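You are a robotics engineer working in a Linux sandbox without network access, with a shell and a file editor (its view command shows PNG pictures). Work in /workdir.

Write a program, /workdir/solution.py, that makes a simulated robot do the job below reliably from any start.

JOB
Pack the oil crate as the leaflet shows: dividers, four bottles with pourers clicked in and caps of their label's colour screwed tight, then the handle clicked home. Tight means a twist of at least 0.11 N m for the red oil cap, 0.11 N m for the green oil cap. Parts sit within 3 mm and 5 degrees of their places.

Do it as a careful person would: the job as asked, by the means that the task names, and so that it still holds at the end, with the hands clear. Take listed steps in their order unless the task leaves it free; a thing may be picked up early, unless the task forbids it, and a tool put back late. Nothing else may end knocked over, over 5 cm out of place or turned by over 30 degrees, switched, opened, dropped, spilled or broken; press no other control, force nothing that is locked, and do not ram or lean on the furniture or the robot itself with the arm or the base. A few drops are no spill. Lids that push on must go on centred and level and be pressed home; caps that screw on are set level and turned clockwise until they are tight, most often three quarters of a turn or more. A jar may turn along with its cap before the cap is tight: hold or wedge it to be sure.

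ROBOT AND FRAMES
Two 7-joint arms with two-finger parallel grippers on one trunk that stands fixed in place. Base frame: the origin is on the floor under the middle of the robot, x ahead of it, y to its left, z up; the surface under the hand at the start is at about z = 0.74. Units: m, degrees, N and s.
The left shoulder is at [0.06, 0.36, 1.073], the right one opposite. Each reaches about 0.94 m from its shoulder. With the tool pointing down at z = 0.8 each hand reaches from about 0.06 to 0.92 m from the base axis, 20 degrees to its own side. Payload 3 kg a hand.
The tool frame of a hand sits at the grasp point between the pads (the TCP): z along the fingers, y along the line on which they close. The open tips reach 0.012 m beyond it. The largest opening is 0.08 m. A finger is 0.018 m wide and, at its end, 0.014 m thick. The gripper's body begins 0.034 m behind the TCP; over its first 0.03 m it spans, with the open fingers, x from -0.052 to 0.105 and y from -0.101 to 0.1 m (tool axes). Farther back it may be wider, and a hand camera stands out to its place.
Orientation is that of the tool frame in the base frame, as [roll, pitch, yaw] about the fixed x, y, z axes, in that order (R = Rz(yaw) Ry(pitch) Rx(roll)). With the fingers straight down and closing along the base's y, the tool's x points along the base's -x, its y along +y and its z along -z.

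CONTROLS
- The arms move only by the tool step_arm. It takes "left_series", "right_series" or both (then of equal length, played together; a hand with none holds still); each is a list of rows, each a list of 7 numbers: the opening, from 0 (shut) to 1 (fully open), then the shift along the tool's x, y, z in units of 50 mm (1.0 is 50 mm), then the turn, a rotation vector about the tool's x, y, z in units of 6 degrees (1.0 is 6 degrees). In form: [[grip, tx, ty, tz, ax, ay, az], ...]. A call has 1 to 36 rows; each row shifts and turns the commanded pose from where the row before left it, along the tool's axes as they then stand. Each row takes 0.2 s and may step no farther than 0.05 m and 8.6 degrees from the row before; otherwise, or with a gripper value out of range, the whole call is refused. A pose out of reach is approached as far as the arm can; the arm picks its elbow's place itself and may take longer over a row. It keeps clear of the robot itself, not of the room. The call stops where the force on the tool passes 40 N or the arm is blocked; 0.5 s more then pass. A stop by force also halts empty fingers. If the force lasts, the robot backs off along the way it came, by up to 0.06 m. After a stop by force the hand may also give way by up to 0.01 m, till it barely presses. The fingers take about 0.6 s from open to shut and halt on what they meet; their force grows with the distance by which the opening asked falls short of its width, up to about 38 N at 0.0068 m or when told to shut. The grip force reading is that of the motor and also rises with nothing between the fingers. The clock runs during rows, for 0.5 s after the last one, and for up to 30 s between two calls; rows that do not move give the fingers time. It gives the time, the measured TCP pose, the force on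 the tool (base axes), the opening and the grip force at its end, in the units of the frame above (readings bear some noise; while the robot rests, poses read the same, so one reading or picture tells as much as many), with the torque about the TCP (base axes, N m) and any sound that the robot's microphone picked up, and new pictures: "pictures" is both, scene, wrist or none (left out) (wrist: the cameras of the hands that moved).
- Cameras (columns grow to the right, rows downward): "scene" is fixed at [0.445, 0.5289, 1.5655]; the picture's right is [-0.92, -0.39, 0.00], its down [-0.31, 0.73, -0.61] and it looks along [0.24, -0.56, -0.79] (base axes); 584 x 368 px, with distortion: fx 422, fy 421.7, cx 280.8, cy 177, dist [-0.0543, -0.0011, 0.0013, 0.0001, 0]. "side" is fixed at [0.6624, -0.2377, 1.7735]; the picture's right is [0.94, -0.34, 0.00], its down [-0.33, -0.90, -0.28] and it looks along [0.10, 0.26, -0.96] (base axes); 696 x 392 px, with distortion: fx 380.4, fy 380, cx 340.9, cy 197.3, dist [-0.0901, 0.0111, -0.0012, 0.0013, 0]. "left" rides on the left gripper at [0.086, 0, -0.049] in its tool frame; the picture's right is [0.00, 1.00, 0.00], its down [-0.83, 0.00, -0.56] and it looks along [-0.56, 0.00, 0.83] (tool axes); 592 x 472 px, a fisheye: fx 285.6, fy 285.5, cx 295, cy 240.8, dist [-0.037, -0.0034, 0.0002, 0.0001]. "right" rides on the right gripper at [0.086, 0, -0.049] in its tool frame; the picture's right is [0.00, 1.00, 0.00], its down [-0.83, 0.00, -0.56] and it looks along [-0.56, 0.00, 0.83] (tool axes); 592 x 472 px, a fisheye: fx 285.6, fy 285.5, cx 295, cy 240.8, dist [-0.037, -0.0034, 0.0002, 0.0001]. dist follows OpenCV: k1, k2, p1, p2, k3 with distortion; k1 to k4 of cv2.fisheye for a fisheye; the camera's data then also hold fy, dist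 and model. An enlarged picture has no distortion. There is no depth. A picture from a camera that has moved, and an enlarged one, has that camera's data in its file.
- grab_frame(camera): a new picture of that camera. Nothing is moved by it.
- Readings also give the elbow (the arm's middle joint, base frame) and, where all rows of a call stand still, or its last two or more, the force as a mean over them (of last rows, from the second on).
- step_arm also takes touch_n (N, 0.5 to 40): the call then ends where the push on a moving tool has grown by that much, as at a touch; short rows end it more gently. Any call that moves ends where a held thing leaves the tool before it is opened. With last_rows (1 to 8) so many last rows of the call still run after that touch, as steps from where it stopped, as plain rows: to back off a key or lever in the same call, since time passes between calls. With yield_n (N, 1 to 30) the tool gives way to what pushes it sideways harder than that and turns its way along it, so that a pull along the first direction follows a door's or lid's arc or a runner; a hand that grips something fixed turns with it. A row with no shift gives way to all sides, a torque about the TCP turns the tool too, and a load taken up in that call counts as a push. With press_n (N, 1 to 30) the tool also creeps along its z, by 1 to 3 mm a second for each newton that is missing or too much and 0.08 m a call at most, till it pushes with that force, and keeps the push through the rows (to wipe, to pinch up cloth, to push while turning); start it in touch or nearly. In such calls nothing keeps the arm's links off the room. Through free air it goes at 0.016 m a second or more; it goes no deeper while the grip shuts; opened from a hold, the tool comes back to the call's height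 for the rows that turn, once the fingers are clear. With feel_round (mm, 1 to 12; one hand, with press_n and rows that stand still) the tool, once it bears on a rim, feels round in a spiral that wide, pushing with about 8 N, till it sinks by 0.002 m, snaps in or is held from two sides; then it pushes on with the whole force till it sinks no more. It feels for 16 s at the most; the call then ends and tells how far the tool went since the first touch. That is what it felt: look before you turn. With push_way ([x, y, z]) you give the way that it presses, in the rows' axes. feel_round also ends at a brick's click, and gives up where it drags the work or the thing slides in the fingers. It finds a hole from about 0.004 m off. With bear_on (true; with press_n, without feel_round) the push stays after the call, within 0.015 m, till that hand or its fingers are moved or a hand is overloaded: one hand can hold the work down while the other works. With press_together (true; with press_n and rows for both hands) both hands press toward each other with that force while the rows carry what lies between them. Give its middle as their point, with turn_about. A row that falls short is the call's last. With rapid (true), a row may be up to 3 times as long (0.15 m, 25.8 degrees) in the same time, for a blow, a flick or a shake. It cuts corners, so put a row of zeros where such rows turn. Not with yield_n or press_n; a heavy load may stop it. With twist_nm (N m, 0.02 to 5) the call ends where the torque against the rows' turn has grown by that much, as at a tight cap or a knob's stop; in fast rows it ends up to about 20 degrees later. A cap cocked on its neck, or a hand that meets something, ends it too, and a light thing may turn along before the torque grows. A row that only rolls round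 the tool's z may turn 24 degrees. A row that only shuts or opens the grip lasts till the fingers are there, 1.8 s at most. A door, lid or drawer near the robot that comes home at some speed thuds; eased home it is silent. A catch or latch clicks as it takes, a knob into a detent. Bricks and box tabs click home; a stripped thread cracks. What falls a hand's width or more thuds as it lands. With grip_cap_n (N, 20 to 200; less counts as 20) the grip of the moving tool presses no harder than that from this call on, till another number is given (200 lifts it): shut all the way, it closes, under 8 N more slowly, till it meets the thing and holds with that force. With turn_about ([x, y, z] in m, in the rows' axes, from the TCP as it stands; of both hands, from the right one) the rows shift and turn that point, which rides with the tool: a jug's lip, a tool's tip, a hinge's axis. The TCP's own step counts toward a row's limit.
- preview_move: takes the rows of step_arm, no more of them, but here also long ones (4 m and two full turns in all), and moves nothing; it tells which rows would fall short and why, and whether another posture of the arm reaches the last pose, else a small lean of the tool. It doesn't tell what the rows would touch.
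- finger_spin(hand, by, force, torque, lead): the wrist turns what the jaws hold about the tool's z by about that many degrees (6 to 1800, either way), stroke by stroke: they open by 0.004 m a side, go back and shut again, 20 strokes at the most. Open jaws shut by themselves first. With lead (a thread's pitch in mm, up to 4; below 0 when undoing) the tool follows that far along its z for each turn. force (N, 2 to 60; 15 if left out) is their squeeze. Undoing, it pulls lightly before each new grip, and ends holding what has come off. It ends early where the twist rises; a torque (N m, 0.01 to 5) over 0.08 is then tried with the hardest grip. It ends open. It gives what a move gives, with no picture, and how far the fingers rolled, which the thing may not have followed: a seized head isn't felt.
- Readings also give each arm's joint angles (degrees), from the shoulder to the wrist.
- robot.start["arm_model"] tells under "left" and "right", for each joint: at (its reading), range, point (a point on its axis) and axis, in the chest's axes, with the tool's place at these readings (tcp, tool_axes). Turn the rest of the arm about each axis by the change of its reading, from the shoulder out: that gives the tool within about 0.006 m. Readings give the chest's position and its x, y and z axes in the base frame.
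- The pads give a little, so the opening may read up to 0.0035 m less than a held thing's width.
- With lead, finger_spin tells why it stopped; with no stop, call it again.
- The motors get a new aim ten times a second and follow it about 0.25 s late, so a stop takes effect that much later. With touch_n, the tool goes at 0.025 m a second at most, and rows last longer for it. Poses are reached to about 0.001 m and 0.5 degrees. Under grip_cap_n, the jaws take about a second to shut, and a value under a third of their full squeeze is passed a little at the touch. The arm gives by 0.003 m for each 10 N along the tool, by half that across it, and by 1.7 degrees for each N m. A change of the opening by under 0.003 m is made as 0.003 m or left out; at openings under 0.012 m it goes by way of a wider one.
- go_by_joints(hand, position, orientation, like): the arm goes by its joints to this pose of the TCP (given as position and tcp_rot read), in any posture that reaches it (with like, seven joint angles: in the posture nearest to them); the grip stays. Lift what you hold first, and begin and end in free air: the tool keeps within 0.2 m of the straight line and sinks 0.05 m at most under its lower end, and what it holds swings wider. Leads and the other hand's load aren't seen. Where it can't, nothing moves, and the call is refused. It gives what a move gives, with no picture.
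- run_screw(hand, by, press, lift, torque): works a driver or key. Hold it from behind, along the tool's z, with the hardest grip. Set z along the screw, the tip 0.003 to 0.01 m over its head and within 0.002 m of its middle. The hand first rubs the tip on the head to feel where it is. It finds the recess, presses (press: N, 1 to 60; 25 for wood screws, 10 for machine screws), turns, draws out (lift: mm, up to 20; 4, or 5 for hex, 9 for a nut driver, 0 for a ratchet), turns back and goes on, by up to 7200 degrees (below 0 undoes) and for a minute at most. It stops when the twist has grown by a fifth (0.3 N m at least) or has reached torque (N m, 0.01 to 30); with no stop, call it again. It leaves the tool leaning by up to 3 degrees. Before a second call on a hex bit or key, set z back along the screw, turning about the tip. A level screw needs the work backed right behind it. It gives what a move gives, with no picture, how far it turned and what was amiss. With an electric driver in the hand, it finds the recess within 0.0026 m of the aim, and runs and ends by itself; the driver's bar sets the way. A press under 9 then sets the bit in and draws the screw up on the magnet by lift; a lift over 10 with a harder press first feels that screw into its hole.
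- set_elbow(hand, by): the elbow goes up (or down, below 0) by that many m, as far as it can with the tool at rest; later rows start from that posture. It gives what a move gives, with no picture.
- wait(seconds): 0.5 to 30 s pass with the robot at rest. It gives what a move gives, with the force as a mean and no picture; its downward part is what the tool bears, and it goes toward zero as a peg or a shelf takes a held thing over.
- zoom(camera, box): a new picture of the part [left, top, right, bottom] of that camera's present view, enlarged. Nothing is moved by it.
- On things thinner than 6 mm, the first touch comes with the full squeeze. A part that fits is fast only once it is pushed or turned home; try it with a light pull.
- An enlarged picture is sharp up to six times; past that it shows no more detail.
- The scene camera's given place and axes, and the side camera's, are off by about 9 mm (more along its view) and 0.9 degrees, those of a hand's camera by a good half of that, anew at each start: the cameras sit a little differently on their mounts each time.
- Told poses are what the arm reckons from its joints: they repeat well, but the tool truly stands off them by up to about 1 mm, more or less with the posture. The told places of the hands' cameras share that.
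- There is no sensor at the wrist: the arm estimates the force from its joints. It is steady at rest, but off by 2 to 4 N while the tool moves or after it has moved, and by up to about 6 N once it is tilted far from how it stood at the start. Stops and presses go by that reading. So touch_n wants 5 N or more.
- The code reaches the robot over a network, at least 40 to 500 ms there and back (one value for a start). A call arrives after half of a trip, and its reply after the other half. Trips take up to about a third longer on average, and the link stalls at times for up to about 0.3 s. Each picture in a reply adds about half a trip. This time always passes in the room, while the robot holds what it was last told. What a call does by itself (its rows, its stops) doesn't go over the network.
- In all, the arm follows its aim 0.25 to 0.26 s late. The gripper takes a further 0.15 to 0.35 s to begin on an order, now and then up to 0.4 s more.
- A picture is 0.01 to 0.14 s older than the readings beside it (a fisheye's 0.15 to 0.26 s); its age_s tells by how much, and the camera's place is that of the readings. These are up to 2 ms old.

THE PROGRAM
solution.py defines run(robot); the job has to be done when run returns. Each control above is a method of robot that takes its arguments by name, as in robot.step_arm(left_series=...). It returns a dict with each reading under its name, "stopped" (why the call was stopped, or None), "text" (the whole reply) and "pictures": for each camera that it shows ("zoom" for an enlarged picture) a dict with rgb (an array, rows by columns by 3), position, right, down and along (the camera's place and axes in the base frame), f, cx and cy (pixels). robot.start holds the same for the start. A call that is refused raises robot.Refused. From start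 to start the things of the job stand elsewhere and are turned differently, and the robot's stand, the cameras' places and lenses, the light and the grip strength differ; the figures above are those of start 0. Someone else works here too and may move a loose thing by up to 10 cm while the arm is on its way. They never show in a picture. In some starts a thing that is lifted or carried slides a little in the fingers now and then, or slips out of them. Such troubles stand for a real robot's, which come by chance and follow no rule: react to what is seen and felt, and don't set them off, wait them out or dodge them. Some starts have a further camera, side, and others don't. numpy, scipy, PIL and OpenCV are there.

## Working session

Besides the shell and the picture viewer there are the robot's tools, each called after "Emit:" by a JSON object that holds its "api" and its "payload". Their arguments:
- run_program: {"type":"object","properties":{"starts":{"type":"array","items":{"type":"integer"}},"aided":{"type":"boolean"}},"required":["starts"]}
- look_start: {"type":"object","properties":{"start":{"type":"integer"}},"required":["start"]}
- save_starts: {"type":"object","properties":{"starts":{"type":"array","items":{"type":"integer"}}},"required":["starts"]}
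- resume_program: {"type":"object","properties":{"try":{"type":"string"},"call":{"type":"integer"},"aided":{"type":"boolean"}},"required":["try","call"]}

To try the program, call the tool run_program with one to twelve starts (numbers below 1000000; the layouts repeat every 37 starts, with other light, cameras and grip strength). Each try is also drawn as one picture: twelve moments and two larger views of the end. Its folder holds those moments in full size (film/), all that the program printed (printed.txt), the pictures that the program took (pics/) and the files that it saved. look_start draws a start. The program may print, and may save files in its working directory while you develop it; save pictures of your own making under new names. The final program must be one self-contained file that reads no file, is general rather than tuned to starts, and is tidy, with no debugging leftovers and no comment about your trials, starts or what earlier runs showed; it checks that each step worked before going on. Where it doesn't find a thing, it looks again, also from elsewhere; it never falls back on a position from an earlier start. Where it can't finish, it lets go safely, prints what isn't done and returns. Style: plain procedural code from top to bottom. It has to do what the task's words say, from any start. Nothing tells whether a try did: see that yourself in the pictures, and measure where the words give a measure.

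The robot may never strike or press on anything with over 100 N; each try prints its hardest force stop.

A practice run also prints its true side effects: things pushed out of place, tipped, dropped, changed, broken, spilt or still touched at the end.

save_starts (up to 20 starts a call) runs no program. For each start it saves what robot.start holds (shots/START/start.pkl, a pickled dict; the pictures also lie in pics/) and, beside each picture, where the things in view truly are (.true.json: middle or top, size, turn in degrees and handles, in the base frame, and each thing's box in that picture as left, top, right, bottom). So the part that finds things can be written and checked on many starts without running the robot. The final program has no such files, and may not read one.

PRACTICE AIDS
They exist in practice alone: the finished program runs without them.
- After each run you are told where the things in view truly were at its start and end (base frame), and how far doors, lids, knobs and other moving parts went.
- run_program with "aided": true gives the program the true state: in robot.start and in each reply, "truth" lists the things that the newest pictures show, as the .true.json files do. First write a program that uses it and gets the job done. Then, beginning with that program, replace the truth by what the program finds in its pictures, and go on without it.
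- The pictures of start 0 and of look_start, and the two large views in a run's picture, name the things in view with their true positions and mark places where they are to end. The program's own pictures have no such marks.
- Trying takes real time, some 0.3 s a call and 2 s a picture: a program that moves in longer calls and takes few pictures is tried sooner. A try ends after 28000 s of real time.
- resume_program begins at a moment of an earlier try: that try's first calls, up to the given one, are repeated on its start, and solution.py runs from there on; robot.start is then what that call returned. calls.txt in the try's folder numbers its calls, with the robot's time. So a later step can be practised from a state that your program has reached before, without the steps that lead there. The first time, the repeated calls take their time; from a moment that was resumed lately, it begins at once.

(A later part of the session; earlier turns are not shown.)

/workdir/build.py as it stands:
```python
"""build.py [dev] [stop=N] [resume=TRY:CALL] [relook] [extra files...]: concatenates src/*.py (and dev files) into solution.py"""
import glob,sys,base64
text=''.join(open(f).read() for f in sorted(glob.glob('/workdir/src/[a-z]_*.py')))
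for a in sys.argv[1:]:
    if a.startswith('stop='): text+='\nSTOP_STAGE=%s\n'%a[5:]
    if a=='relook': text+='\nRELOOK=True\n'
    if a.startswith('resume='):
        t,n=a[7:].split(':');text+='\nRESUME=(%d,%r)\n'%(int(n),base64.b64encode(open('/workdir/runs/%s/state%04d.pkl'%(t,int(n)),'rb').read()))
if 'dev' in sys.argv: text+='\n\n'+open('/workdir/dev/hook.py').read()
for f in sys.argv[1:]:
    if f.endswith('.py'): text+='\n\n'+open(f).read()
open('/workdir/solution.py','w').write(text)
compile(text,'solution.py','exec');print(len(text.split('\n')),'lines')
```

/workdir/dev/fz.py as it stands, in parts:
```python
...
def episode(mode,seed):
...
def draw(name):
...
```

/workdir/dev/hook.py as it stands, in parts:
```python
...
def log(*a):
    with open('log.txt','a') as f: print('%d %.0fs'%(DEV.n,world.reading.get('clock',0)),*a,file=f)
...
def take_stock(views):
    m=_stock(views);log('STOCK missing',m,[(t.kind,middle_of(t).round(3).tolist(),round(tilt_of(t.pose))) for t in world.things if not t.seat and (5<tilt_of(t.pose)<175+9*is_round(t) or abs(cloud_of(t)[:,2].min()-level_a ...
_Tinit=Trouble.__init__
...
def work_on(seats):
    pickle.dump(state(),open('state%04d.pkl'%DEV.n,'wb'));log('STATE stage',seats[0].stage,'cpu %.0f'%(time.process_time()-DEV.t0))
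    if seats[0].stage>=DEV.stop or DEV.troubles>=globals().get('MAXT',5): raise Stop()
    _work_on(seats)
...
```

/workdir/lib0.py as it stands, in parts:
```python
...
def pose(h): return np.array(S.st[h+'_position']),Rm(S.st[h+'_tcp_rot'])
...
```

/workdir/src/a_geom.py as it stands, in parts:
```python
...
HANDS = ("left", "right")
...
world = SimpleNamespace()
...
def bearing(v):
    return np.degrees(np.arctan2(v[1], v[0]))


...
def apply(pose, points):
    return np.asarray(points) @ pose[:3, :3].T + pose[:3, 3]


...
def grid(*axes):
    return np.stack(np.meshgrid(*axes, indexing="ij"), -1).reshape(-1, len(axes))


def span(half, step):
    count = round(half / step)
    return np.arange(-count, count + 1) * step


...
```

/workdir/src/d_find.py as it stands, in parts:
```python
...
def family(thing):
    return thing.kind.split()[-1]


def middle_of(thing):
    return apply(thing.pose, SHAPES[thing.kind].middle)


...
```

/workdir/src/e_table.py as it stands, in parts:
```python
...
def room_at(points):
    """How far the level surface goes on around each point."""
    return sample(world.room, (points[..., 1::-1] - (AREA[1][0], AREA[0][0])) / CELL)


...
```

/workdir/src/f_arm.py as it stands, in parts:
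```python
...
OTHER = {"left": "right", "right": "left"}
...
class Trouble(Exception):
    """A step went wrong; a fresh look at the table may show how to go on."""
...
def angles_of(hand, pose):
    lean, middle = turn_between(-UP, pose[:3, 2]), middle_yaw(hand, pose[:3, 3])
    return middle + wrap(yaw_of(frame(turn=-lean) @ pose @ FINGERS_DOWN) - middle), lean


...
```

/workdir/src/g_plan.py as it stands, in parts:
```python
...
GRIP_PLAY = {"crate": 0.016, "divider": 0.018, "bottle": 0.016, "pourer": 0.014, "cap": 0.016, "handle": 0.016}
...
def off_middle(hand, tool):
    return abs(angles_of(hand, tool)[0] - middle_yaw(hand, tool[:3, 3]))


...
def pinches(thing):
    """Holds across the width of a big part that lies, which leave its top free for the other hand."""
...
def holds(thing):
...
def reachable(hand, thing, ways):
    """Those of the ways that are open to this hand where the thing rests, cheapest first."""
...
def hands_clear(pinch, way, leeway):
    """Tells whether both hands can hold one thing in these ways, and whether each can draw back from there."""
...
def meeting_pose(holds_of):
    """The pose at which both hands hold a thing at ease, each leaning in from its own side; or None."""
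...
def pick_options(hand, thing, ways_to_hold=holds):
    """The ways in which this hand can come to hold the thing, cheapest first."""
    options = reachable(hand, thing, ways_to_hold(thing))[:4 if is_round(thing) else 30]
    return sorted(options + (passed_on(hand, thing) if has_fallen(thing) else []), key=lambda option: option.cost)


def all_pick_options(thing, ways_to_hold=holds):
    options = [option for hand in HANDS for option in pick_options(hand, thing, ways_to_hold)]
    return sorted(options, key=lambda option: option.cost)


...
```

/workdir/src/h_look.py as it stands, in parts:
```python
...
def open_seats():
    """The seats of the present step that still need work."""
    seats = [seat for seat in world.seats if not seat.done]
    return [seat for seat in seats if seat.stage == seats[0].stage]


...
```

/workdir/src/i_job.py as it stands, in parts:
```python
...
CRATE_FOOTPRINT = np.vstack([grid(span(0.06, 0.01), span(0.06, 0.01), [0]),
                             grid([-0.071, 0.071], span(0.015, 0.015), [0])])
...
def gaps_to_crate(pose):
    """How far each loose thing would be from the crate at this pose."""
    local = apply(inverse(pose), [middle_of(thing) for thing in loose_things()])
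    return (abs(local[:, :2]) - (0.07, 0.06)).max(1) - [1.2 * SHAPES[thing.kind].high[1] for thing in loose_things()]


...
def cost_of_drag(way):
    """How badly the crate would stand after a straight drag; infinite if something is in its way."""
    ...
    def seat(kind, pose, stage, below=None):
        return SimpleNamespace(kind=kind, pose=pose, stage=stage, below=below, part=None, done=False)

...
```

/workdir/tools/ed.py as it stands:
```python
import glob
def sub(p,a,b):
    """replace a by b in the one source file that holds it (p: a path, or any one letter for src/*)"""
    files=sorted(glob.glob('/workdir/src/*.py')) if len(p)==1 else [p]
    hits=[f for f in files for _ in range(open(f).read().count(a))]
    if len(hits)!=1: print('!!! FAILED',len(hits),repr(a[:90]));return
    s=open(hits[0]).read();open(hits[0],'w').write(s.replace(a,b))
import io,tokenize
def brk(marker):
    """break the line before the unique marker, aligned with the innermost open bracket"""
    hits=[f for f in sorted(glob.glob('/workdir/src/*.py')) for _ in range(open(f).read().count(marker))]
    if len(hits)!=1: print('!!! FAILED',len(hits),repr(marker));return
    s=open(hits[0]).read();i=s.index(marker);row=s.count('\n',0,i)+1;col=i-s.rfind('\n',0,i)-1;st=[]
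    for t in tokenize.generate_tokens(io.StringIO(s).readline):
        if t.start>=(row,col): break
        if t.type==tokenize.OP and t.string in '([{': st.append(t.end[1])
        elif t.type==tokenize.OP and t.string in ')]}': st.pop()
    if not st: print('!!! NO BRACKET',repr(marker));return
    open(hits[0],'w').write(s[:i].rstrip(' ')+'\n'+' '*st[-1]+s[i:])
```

View /workdir/view/fz.png

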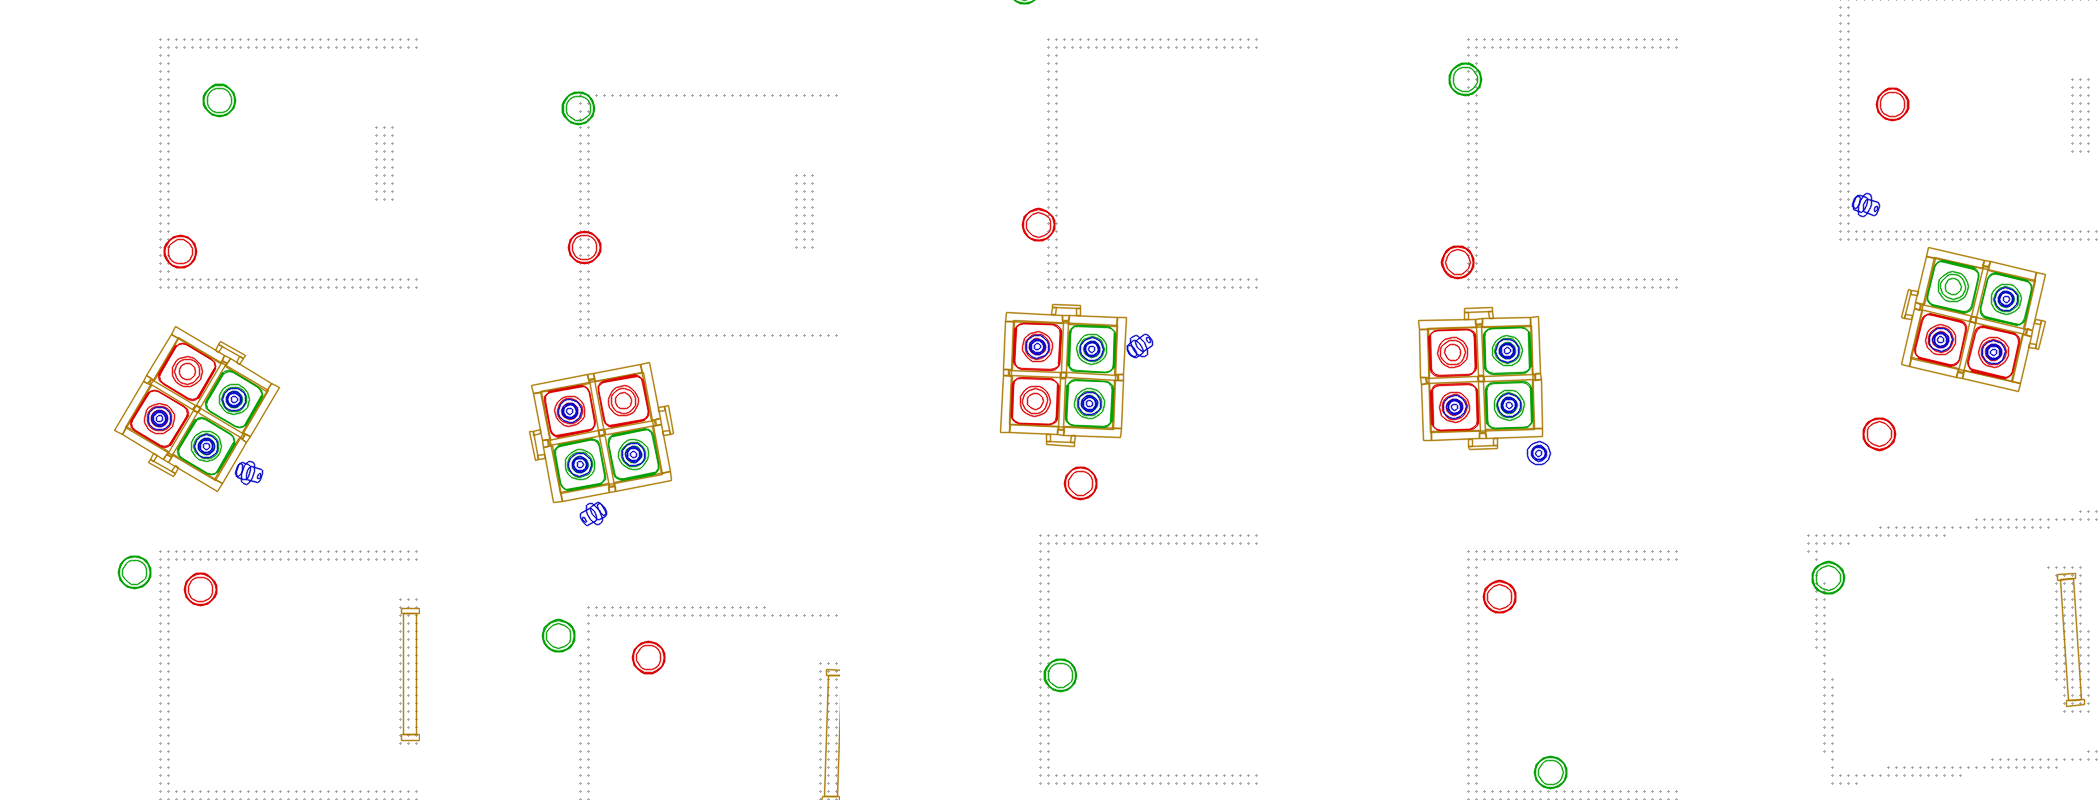

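```bash
cd /workdir/dev; cat > t52.py <<'E'
from fz import *
for seed in eval(sys.argv[2]):
    r=episode(sys.argv[1],seed);print(seed,r,'crate',world.crate.pose[:2,3],'gaps',gaps_to_crate(world.crate.pose).round(3),'room',room_at(apply(world.crate.pose,CRATE_FOOTPRINT)).min())
    ways=sorted(grid(span(0.12, 0.01), span(0.12, 0.01), [0]), key=cost_of_drag)
    print(' now %.2f'%cost_of_drag(0*ways[0]),[(tuple((100*w[:2]).round().astype(int).tolist()),round(float(cost_of_drag(w)),1)) for w in ways[:10]])
    bottles = [seat.below.below.part for seat in world.seats if "cap" in seat.kind and not seat.part]
    for b in bottles: print('   ',b.kind,[(o.hand[0],round(float(angles_of(o.hand,o.pick)[0])),round(float(o.cost),1),len(o.blockers)) for o in all_pick_options(b)][:12])
E
OMP_NUM_THREADS=1 timeout 500 python t52.py drop "[1021,1042,1065,1071,1109]" | cut -c1-300
```

```text
1021 no way is found to pack a pourer crate [ 0.617 -0.109] gaps [0.248 0.064 0.038 0.083 0.188 0.004] room 0.016625002
 now 6.54 [((-1, 0), 5.6), ((-1, 1), 5.8), ((-1, -1), 6.0), ((-1, 2), 6.2), ((0, 0), 6.5), ((0, 1), 6.9), ((0, 2), 7.3), ((1, 2), 8.5), ((-12, -12), inf), ((-12, -11), inf)]
    green bottle [('l', -76, 0.5, 0), ('r', 104, 0.6, 0), ('r', 14, 0.6, 0), ('l', -166, 0.6, 0), ('l', 14, 0.7, 0), ('r', 194, 0.8, 0), ('r', -76, 0.9, 0), ('l', -91, 2.9, 0), ('r', 89, 3.0, 0), ('l', -61, 3.0, 0), ('r', 29, 3.0, 0), ('r', 119, 3.0, 0)]
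    red bottle [('l', -76, 0.5, 0), ('r', 104, 0.6, 0), ('r', 14, 0.6, 0), ('l', -166, 0.6, 0), ('l', 14, 0.7, 0), ('r', 194, 0.8, 0), ('r', -76, 0.9, 0), ('l', -91, 2.9, 0), ('r', 89, 3.0, 0), ('l', -61, 3.0, 0), ('r', 29, 3.0, 0), ('r', 119, 3.0, 0)]
    green bottle [('l', -76, 0.5, 0), ('r', 104, 0.6, 0), ('r', 14, 0.6, 0), ('l', -166, 0.7, 0), ('l', 14, 0.7, 0), ('r', 194, 0.8, 0), ('r', -76, 0.9, 0), ('l', -91, 2.9, 0), ('r', 89, 3.0, 0), ('l', -61, 3.0, 0), ('r', 29, 3.0, 0), ('r', 119, 3.0, 0)]
    red bottle [('l', -76, 0.4, 0), ('r', 104, 0.4, 0), ('r', 14, 0.5, 0), ('l', -166, 0.5, 0), ('l', 14, 0.6, 0), ('r', 194, 0.7, 0), ('r', -76, 0.8, 0), ('l', -91, 2.9, 0), ('r', 89, 3.0, 0), ('l', -61, 3.0, 0), ('r', 29, 3.0, 0), ('r', 119, 3.0, 0)]
1042 no way is found to pack a pourer crate [ 0.602 -0.133] gaps [0.27  0.15  0.106 0.112 0.244 0.005] room 0.0111875
 now 4.60 [((0, 1), 3.9), ((1, 1), 4.1), ((2, 1), 4.3), ((3, 1), 4.6), ((0, 0), 4.6), ((4, 1), 5.5), ((5, 1), 6.7), ((-12, -12), inf), ((-12, -11), inf), ((-12, -10), inf)]
    green bottle [('r', 56, 0.5, 0), ('l', -124, 0.6, 0), ('l', -34, 0.6, 0), ('r', 146, 0.6, 0), ('r', -34, 0.7, 0), ('l', -214, 0.8, 0), ('l', 56, 0.9, 0), ('r', 71, 2.9, 0), ('l', -109, 3.0, 0), ('r', 41, 3.0, 0), ('l', -49, 3.0, 0), ('l', -139, 3.0, 0)]
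    red bottle [('r', 56, 0.5, 0), ('l', -124, 0.6, 0), ('l', -34, 0.6, 0), ('r', 146, 0.6, 0), ('r', -34, 0.7, 0), ('l', -214, 0.8, 0), ('l', 56, 0.9, 0), ('r', 71, 2.9, 0), ('l', -109, 3.0, 0), ('r', 41, 3.0, 0), ('l', -49, 3.0, 0), ('l', -139, 3.0, 0)]
    green bottle [('r', 56, 0.5, 0), ('l', -124, 0.6, 0), ('l', -34, 0.6, 0), ('r', 146, 0.7, 0), ('r', -34, 0.7, 0), ('l', -214, 0.8, 0), ('l', 56, 0.9, 0), ('r', 71, 2.9, 0), ('l', -109, 3.0, 0), ('r', 41, 3.0, 0), ('l', -49, 3.0, 0), ('l', -139, 3.0, 0)]
    red bottle [('r', 56, 0.4, 0), ('l', -124, 0.4, 0), ('l', -34, 0.5, 0), ('r', 146, 0.5, 0), ('r', -34, 0.6, 0), ('l', -214, 0.7, 0), ('l', 56, 0.8, 0), ('r', 71, 2.9, 0), ('l', -109, 3.0, 0), ('r', 41, 3.0, 0), ('l', -49, 3.0, 0), ('l', -139, 3.0, 0)]
1065 no way is found to pack a pourer crate [ 0.643 -0.075] gaps [0.193 0.018 0.06  0.296 0.211 0.001] room 0.0115625
 now 8.39 [((0, 0), 8.4), ((-12, -12), inf), ((-12, -11), inf), ((-12, -10), inf), ((-12, -9), inf), ((-12, -8), inf), ((-12, -7), inf), ((-12, -6), inf), ((-12, -5), inf), ((-12, -4), inf)]
    green bottle [('r', 43, 0.5, 0), ('l', -47, 0.6, 0), ('l', -137, 0.6, 0), ('r', 133, 0.6, 0), ('r', -47, 0.8, 0), ('l', 43, 0.8, 0), ('l', -227, 0.9, 0), ('r', 58, 2.9, 0), ('l', -62, 3.0, 0), ('l', -122, 3.0, 0), ('r', 28, 3.0, 0), ('r', 118, 3.0, 0)]
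    red bottle [('r', 43, 0.4, 0), ('l', -47, 0.4, 0), ('l', -137, 0.5, 0), ('r', 133, 0.5, 0), ('r', -47, 0.7, 0), ('l', 43, 0.7, 0), ('l', -227, 0.8, 0), ('r', 58, 2.9, 0), ('l', -62, 3.0, 0), ('l', -122, 3.0, 0), ('r', 28, 3.0, 0), ('r', 118, 3.0, 0)]
    green bottle [('r', 43, 0.5, 0), ('l', -47, 0.6, 0), ('l', -137, 0.6, 0), ('r', 133, 0.6, 0), ('r', -47, 0.8, 0), ('l', 43, 0.8, 0), ('l', -227, 0.9, 0), ('r', 58, 2.9, 0), ('l', -62, 3.0, 0), ('l', -122, 3.0, 0), ('r', 28, 3.0, 0), ('r', 118, 3.0, 0)]
    red bottle [('r', 43, 0.6, 0), ('l', -47, 0.6, 0), ('l', -137, 0.6, 0), ('r', 133, 0.6, 0), ('r', -47, 0.8, 0), ('l', 43, 0.8, 0), ('l', -227, 0.9, 0), ('r', 223, 0.9, 0), ('r', 58, 3.0, 0), ('l', -62, 3.0, 0), ('l', -122, 3.0, 0), ('r', 118, 3.0, 0)]
1071 no way is found to pack a pourer crate [ 0.641 -0.079] gaps [ 0.223  0.129  0.028  0.211  0.307 -0.007] room 0.010937501
 now 7.65 [((0, 0), 7.6), ((0, 1), 8.4), ((1, 1), 8.4), ((2, 1), 8.5), ((3, 1), 8.6), ((4, 1), 9.2), ((5, 1), 10.3), ((6, 1), 11.4), ((7, 1), 12.5), ((8, 1), 13.6)]
    green bottle [('r', 47, 0.5, 0), ('l', -43, 0.6, 0), ('l', -133, 0.6, 0), ('r', 137, 0.6, 0), ('r', -43, 0.8, 0), ('l', 47, 0.8, 0), ('l', -223, 0.9, 0), ('r', 62, 2.9, 0), ('l', -58, 3.0, 0), ('l', -118, 3.0, 0), ('r', 32, 3.0, 0), ('r', 122, 3.0, 0)]
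    red bottle [('r', 47, 0.5, 0), ('l', -43, 0.6, 0), ('l', -133, 0.6, 0), ('r', 137, 0.6, 0), ('r', -43, 0.8, 0), ('l', 47, 0.8, 0), ('l', -223, 0.9, 0), ('r', 62, 2.9, 0), ('l', -58, 3.0, 0), ('l', -118, 3.0, 0), ('r', 32, 3.0, 0), ('r', 122, 3.0, 0)]
    green bottle [('r', 47, 0.5, 0), ('l', -43, 0.6, 0), ('l', -133, 0.6, 0), ('r', 137, 0.6, 0), ('r', -43, 0.8, 0), ('l', 47, 0.8, 0), ('l', -223, 0.9, 0), ('r', 62, 2.9, 0), ('l', -58, 3.0, 0), ('l', -118, 3.0, 0), ('r', 32, 3.0, 0), ('r', 122, 3.0, 0)]
    red bottle [('r', 47, 0.4, 0), ('l', -43, 0.4, 0), ('l', -133, 0.5, 0), ('r', 137, 0.5, 0), ('r', -43, 0.7, 0), ('l', 47, 0.7, 0), ('l', -223, 0.8, 0), ('r', 62, 2.9, 0), ('l', -58, 3.0, 0), ('l', -118, 3.0, 0), ('r', 32, 3.0, 0), ('r', 122, 3.0, 0)]
1109 no way is found to pack a pourer crate [ 0.713 -0.02 ] gaps [0.219 0.112 0.054 0.205 0.263 0.047] room 0.0054375003
 now 2.29 [((0, 0), 2.3), ((1, 0), 2.4), ((-1, 0), 2.7), ((2, 0), 3.1), ((0, -1), 3.6), ((-1, -1), 3.6), ((1, -1), 3.7), ((-2, 0), 3.8), ((3, 0), 4.1), ((-2, -1), 4.5)]
    green bottle [('l', -58, 0.5, 0), ('r', 32, 0.6, 0), ('r', 122, 0.6, 0), ('l', -148, 0.6, 0), ('l', 32, 0.7, 0), ('r', -58, 0.8, 0), ('r', 212, 0.9, 0), ('l', -73, 2.9, 0), ('r', 47, 3.0, 0), ('l', -43, 3.0, 0), ('r', 107, 3.0, 0), ('r', 17, 3.0, 0)]
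    red bottle [('r', 32, 0.6, 0), ('r', 122, 0.6, 0), ('l', -58, 0.7, 0), ('l', -148, 0.8, 0), ('r', -58, 0.8, 0), ('r', 212, 0.9, 0), ('l', 32, 0.9, 0), ('r', 47, 3.0, 0), ('r', 107, 3.0, 0), ('r', 17, 3.0, 0), ('r', 137, 3.0, 0), ('l', -73, 3.1, 0)]
    green bottle [('l', -58, 0.4, 0), ('r', 32, 0.4, 0), ('r', 122, 0.4, 0), ('l', -148, 0.5, 0), ('l', 32, 0.6, 0), ('r', -58, 0.7, 0), ('r', 212, 0.7, 0), ('l', -73, 2.9, 0), ('r', 47, 3.0, 0), ('l', -43, 3.0, 0), ('r', 107, 3.0, 0), ('r', 17, 3.0, 0)]
    red bottle [('l', -58, 0.5, 0), ('r', 32, 0.6, 0), ('r', 122, 0.6, 0), ('l', -148, 0.6, 0), ('l', 32, 0.7, 0), ('r', -58, 0.8, 0), ('r', 212, 0.9, 0), ('l', -73, 2.9, 0), ('r', 47, 3.0, 0), ('r', 107, 3.0, 0), ('l', -43, 3.0, 0), ('l', -133, 3.0, 0)]
```

```bash
cd /workdir; python build.py dev; sed -i "s/globals().get('MAXT',5)/globals().get('MAXT',9)/" dev/hook.py; python build.py dev; cat /tmp/fz_big.txt | cut -c1-150; cd dev; cat > t53.py <<'E'
from fz import *
import fz
ims=[]
_s=base.plan_slide;F.k=0
def ps(t):
    F.k+=1
    if F.k>3: raise Trouble('loop')
    p=_s(t);print('  slide',p and (p.way.round(3),round(float(p.cost),1),p.hand),'pinches',[len(reachable(h,t,pinches(t))) for h in HANDS],'options',[len(pick_options(h,t)) for h in HANDS]);return p
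base.plan_slide=ps
for seed in eval(sys.argv[2]):
    F.k=0;r=episode(sys.argv[1],seed);print(seed,r,F.log[-6:],'stage',open_seats() and open_seats()[0].stage,sum(s.done for s in world.seats));ims.append(draw(str(seed)))
cv2.imwrite('/workdir/view/fz.png',np.hstack(ims))
E
OMP_NUM_THREADS=1 timeout 500 python t53.py big "[2006,2026]" | cut -c1-300
```

```text
2524 lines
2524 lines
2006 041_start45 steps n 7 cost 3.1 ['DROPPED red bottle at [0.687 0.205 0.768] tilt 90', 'SLIDE', 'SLIDE', 'SLIDE', 'SLIDE', 'SLIDE', 'SLIDE', 'SLIDE
2026 052_start102 steps n 19 cost 8.6 ['DROPPED handle at [ 0.833 -0.137  0.749] tilt 90', 'SLIDE', 'SLIDE', 'SLIDE', 'SLIDE', 'SLIDE', 'SLIDE', 'SLID
2027 052_start103 steps n 14 cost 3.8 ['DROPPED red bottle at [ 0.769 -0.4    0.768] tilt 90', 'SLIDE', 'SLIDE', 'SLIDE', 'SLIDE', 'SLIDE', 'SLIDE', '
  slide (array([ 0.015, -0.013,  0.   ]), 0.6, 'left') pinches [67, 0] options [0, 0]
  slide (array([ 0.01 , -0.017,  0.   ]), 0.6, 'left') pinches [60, 0] options [0, 0]
  slide (array([0.003, 0.02 , 0.   ]), 0.6, 'left') pinches [59, 0] options [0, 0]
2006 loop ['l green bottle c0.1', 'r red bottle c0.0', 'r green bottle c0.4', 'SLIDE', 'SLIDE', 'SLIDE'] stage 2 5
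  slide (array([-0.02,  0.  ,  0.  ]), 1.8, 'right') pinches [0, 7] options [0, 0]
  slide (array([0.02, 0.  , 0.  ]), 1.8, 'right') pinches [0, 7] options [0, 0]
  slide (array([-0.02,  0.  ,  0.  ]), 1.8, 'right') pinches [0, 7] options [0, 0]
2026 loop ['l red cap c5.2', 'r handle c1.7', 'DROPPED handle at [ 0.833 -0.137  0.749] tilt 90', 'SLIDE', 'SLIDE', 'SLIDE'] stage 5 14
```

```bash
cd /workdir/dev; cat > t54.py <<'E'
from fz import *
import collections
def ps(t):
    print(t.kind,middle_of(t),'top toward',bearing(t.pose[:3,2]).round())
    for h in HANDS:
        g=OTHER[h];c=collections.Counter()
        for k,p in enumerate(reachable(g,t,pinches(t))):
            ok=[(meeting_pose({g:p.hold,h:w.hold}) is not None,hands_clear(p,w,GRIP_PLAY[family(t)])) for w in holds(t) if w.cost<2]
            c[(g,round(float(angles_of(g,p.pick)[0]),-1),'cam to top' if p.hold[2,0]>0 else 'cam to foot',round(float(p.hold[2,2]),1),k<40,any(a for a,b in ok),any(b for a,b in ok),any(a and b for a,b in ok))]+=1
        for x in c.items(): print('   ',x)
    raise Trouble('x')
base.plan_slide=ps
for seed in eval(sys.argv[2]): r=episode(sys.argv[1],seed)
E
OMP_NUM_THREADS=1 timeout 500 python t54.py big "[2006,2026,2027]" | cut -c1-300;  cat /tmp/fz_big.txt | cut -c1-150
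```

```text
red bottle [0.687 0.205 0.768] top toward 143.0
    (('left', -40.0, 'cam to top', -0.0, True, False, True, False), 6)
    (('left', -40.0, 'cam to top', -0.0, True, False, False, False), 9)
    (('left', -40.0, 'cam to top', -0.3, True, False, False, False), 9)
    (('left', -40.0, 'cam to top', 0.3, True, False, True, False), 8)
    (('left', -40.0, 'cam to top', 0.5, True, False, True, False), 6)
    (('left', -40.0, 'cam to top', 0.3, True, False, False, False), 2)
    (('left', -40.0, 'cam to top', 0.5, False, False, True, False), 8)
    (('left', -40.0, 'cam to top', 0.3, False, False, True, False), 5)
    (('left', -40.0, 'cam to top', -0.3, False, False, False, False), 5)
    (('left', -40.0, 'cam to top', -0.3, False, False, True, False), 1)
    (('left', -40.0, 'cam to top', -0.5, False, False, False, False), 6)
    (('left', -40.0, 'cam to top', 0.7, False, False, True, False), 2)
handle [ 0.833 -0.137  0.749] top toward -93.0
    (('right', 90.0, 'cam to top', -0.0, True, False, True, False), 4)
    (('right', 90.0, 'cam to top', -0.3, True, False, True, False), 1)
    (('right', 90.0, 'cam to top', -0.3, True, False, False, False), 2)
red bottle [ 0.769 -0.4    0.768] top toward -112.0
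    (('right', 70.0, 'cam to top', -0.3, True, False, False, False), 3)
    (('right', 70.0, 'cam to top', -0.5, True, False, False, False), 6)
2006 041_start45 steps n 7 cost 3.1 ['DROPPED red bottle at [0.687 0.205 0.768] tilt 90', 'SLIDE', 'SLIDE', 'SLIDE', 'SLIDE', 'SLIDE', 'SLIDE', 'SLIDE
2026 052_start102 steps n 19 cost 8.6 ['DROPPED handle at [ 0.833 -0.137  0.749] tilt 90', 'SLIDE', 'SLIDE', 'SLIDE', 'SLIDE', 'SLIDE', 'SLIDE', 'SLID
2027 052_start103 steps n 14 cost 3.8 ['DROPPED red bottle at [ 0.769 -0.4    0.768] tilt 90', 'SLIDE', 'SLIDE', 'SLIDE', 'SLIDE', 'SLIDE', 'SLIDE', '
2044 052_start83 steps n 9 cost 3.5 ['DROPPED green bottle at [0.798 0.003 0.763] tilt 90', 'SLIDE', 'SLIDE', 'SLIDE', 'SLIDE', 'SLIDE', 'SLIDE', 'SLI
```

```bash
cd /workdir; PYTHONPATH=tools python - <<'E'
from ed import sub,brk
sub('g','''def meeting_pose(holds_of):
    """The pose at which both hands hold a thing at ease, each leaning in from its own side; or None."""''','''def meeting_pose(holds_of, most_twist):
    """The pose at which both hands can hold a thing, each leaning in from its own side; or None."""''')
sub('g','off_middle(hand, pose @ hold) < 110 and','off_middle(hand, pose @ hold) < most_twist and')
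sub('g','''        for pinch in first_steps:
            meeting = meeting_pose({giver: pinch.hold, hand: way.hold})
''','''        for most_twist, pinch in product((110, 135), first_steps):
            meeting = meeting_pose({giver: pinch.hold, hand: way.hold}, most_twist)
''')
sub('g','''                cost = 4 + pinch.cost + way.cost
''','''                cost = 4 + pinch.cost + way.cost + 4 * (most_twist > 110)
''')
E
cd dev; OMP_NUM_THREADS=1 timeout 550 python fz.py big "[2006,2026,2027,2044]" 0 v | cut -c1-200; cat /tmp/fz_big.txt | cut -c1-150; cat x9.py
```

```text
2006 041_start45 ok n 17 cost 10.0 ['DROPPED red bottle at [0.687 0.205 0.768] tilt 90']
2026 052_start102 steps n 19 cost 8.6 ['DROPPED handle at [ 0.833 -0.137  0.749] tilt 90', 'SLIDE', 'SLIDE', 'SLIDE', 'SLIDE', 'SLIDE', 'SLIDE', 'SLIDE', 'SLIDE', 'SLIDE', 'SLIDE', 'SLIDE', 'SLIDE', '
2027 052_start103 steps n 14 cost 3.8 ['DROPPED red bottle at [ 0.769 -0.4    0.768] tilt 90', 'SLIDE', 'SLIDE', 'SLIDE', 'SLIDE', 'SLIDE', 'SLIDE', 'SLIDE', 'SLIDE', 'SLIDE', 'SLIDE', 'SLIDE', 'SLIDE
2044 052_start83 steps n 9 cost 3.5 ['DROPPED green bottle at [0.798 0.003 0.763] tilt 90', 'SLIDE', 'SLIDE', 'SLIDE', 'SLIDE', 'SLIDE', 'SLIDE', 'SLIDE', 'SLIDE', 'SLIDE', 'SLIDE', 'SLIDE', 'SLIDE', 
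layouts 37 bad 3 of 4 189s
2006 041_start45 steps n 7 cost 3.1 ['DROPPED red bottle at [0.687 0.205 0.768] tilt 90', 'SLIDE', 'SLIDE', 'SLIDE', 'SLIDE', 'SLIDE', 'SLIDE', 'SLIDE
2026 052_start102 steps n 19 cost 8.6 ['DROPPED handle at [ 0.833 -0.137  0.749] tilt 90', 'SLIDE', 'SLIDE', 'SLIDE', 'SLIDE', 'SLIDE', 'SLIDE', 'SLID
2027 052_start103 steps n 14 cost 3.8 ['DROPPED red bottle at [ 0.769 -0.4    0.768] tilt 90', 'SLIDE', 'SLIDE', 'SLIDE', 'SLIDE', 'SLIDE', 'SLIDE', '
2044 052_start83 steps n 9 cost 3.5 ['DROPPED green bottle at [0.798 0.003 0.763] tilt 90', 'SLIDE', 'SLIDE', 'SLIDE', 'SLIDE', 'SLIDE', 'SLIDE', 'SLI
2063 052_start102 no way is found to pack a divider n 6 cost 8.6 ['DROPPED divider at [0.783 0.194 0.747] tilt 90']
2065 046_start67 no way is found to pack a divider n 6 cost 7.8 ['DROPPED divider at [0.789 0.195 0.747] tilt 90']
# forced slip-out
import random
X=SimpleNamespace(count=None,n=0,done=False)
_begin9=begin
def begin(robot):
    _begin9(robot);rng=random.Random(int(robot.start['left_position'][0]*1e4)+int(robot.start['pictures']['left']['rgb'].sum()))
    X.fam=rng.choice(FAMS);X.which=rng.choice({'divider':(1,2),'bottle':(1,2,3)}.get(X.fam,(1,)));X.k=rng.randrange(2,KMAX)
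    X.done=bool(globals().get('RESUME'))
    if not X.done and not globals().get('STOP_STAGE'): DEV.stop={'divider':2,'bottle':3,'crate':2,'pourer':4,'cap':5}.get(X.fam,9)
_take9=take
def take(plan):
    _take9(plan)
    if family(plan.thing)==X.fam and not X.done and not (X.fam=='divider' and not hasattr(plan,'seat')):
        X.n+=1
        if X.n==X.which: X.count=0;X.hand=plan.hand;X.w=plan.width
_play9=play
def play(series,pictures='none',**o):
    if X.count is not None and X.hand in series:
        rows=[list(r) for r in series[X.hand]]
        if X.count+len(rows)>X.k or o:
            k=0 if o else X.k-X.count;rows+=still(X.hand,6)
            for r in rows[k:k+3]: r[0]=min(1,(X.w+.012)/.08)
            log('FORCED SLIP',X.fam,X.which,'row',X.k);X.count=None;X.done=True;series={X.hand:rows}
        else: X.count+=len(rows)
    return _play9(series,pictures,**o)
```

```bash
cd /workdir; for f in runs/0[2-5]*/log.txt; do if ! grep -q FORCED $f && grep -q "slipped out" $f; then echo -n "$(basename $(dirname $f)): "; grep -E "TAKE|slipped out|STOCK" $f | grep -B1 -A1 "slipped out" | grep -v "^--" | sed -E 's/ [0-9]+s / /; s/yaw [-0-9]+ lean [0-9]+//g; s/cost.*//; s/TROUBLE the//; s/out of the.*//; s/STOCK missing//' | tr '\n' '|' | cut -c1-420; echo; fi; done | grep -v "^$" | tail -32
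```

```text
033_start26: 7 TAKE right crate [0.72, -0.182, 0.798]  -> table [0.65, -0.152, 0.798]  |14  crate slipped |22  ['crate'] [('crate', [0.639, -0.096, 0.793], 0)]|
035_start25: 80 TAKE left divider [0.791, 0.157, 0.792]  -> seat [0.683, -0.063, 0.796]  |85  divider slipped |93  [] [('divider', [0.787, 0.18, 0.793], 179)]|
035_start26: 50 TAKE left divider [0.845, 0.165, 0.792]  -> seat [0.648, -0.074, 0.794]  |59  divider slipped |67  [] [('divider', [0.766, 0.203, 0.747], 90)]|
035_start30: 57 TAKE left crate [0.688, -0.049, 0.798]  -> table [0.608, -0.049, 0.798]  |63  crate slipped |71  [] []|
035_start32: 95 TAKE left red bottle [0.52, -0.03, 0.861]  -> seat [0.656, -0.013, 0.869]  |102  red bottle slipped |110  [] [('red bottle', [0.602, -0.088, 0.763], 90)]|
036_start5: 46 TAKE right green bottle [0.62, 0.193, 0.866]  -> table [0.641, 0.004, 0.866]  |54  green bottle slipped |
042_start61: 99 TAKE right green bottle [0.753, -0.186, 0.866]  -> seat [0.694, -0.034, 0.868]  |105  green bottle slipped |113  [] []|
046_start64: 237 TAKE left pourer [0.586, 0.356, 0.766]  -> seat [0.674, -0.047, 0.894]  |245  pourer slipped |253  [] [('pourer', [0.621, 0.042, 0.751], 112)]|
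046_start71: 309 TAKE right green cap [0.553, -0.387, 0.767]  -> seat [0.713, -0.037, 0.891]  |317  green cap slipped |325  [] []|
047_start64: 249 TAKE left pourer [0.623, 0.043, 0.755]  -> table [0.641, 0.118, 0.76]  |256  pourer slipped |264  [] [('pourer', [0.664, 0.121, 0.756], 64)]|268 TAKE left pourer [0.664, 0.123, 0.762]  -> table [0.671, 0.373, 0.757]  |275  pourer slipped |283  [] []|
052_start83: 83 TAKE left red bottle [0.769, 0.467, 0.861]  -> seat [0.648, 0.018, 0.869]  |91  red bottle slipped |99  [] [('red bottle', [0.703, 0.374, 0.774], 87)]|
```

```bash
cd /workdir; python build.py dev
```

```text
2524 lines
```

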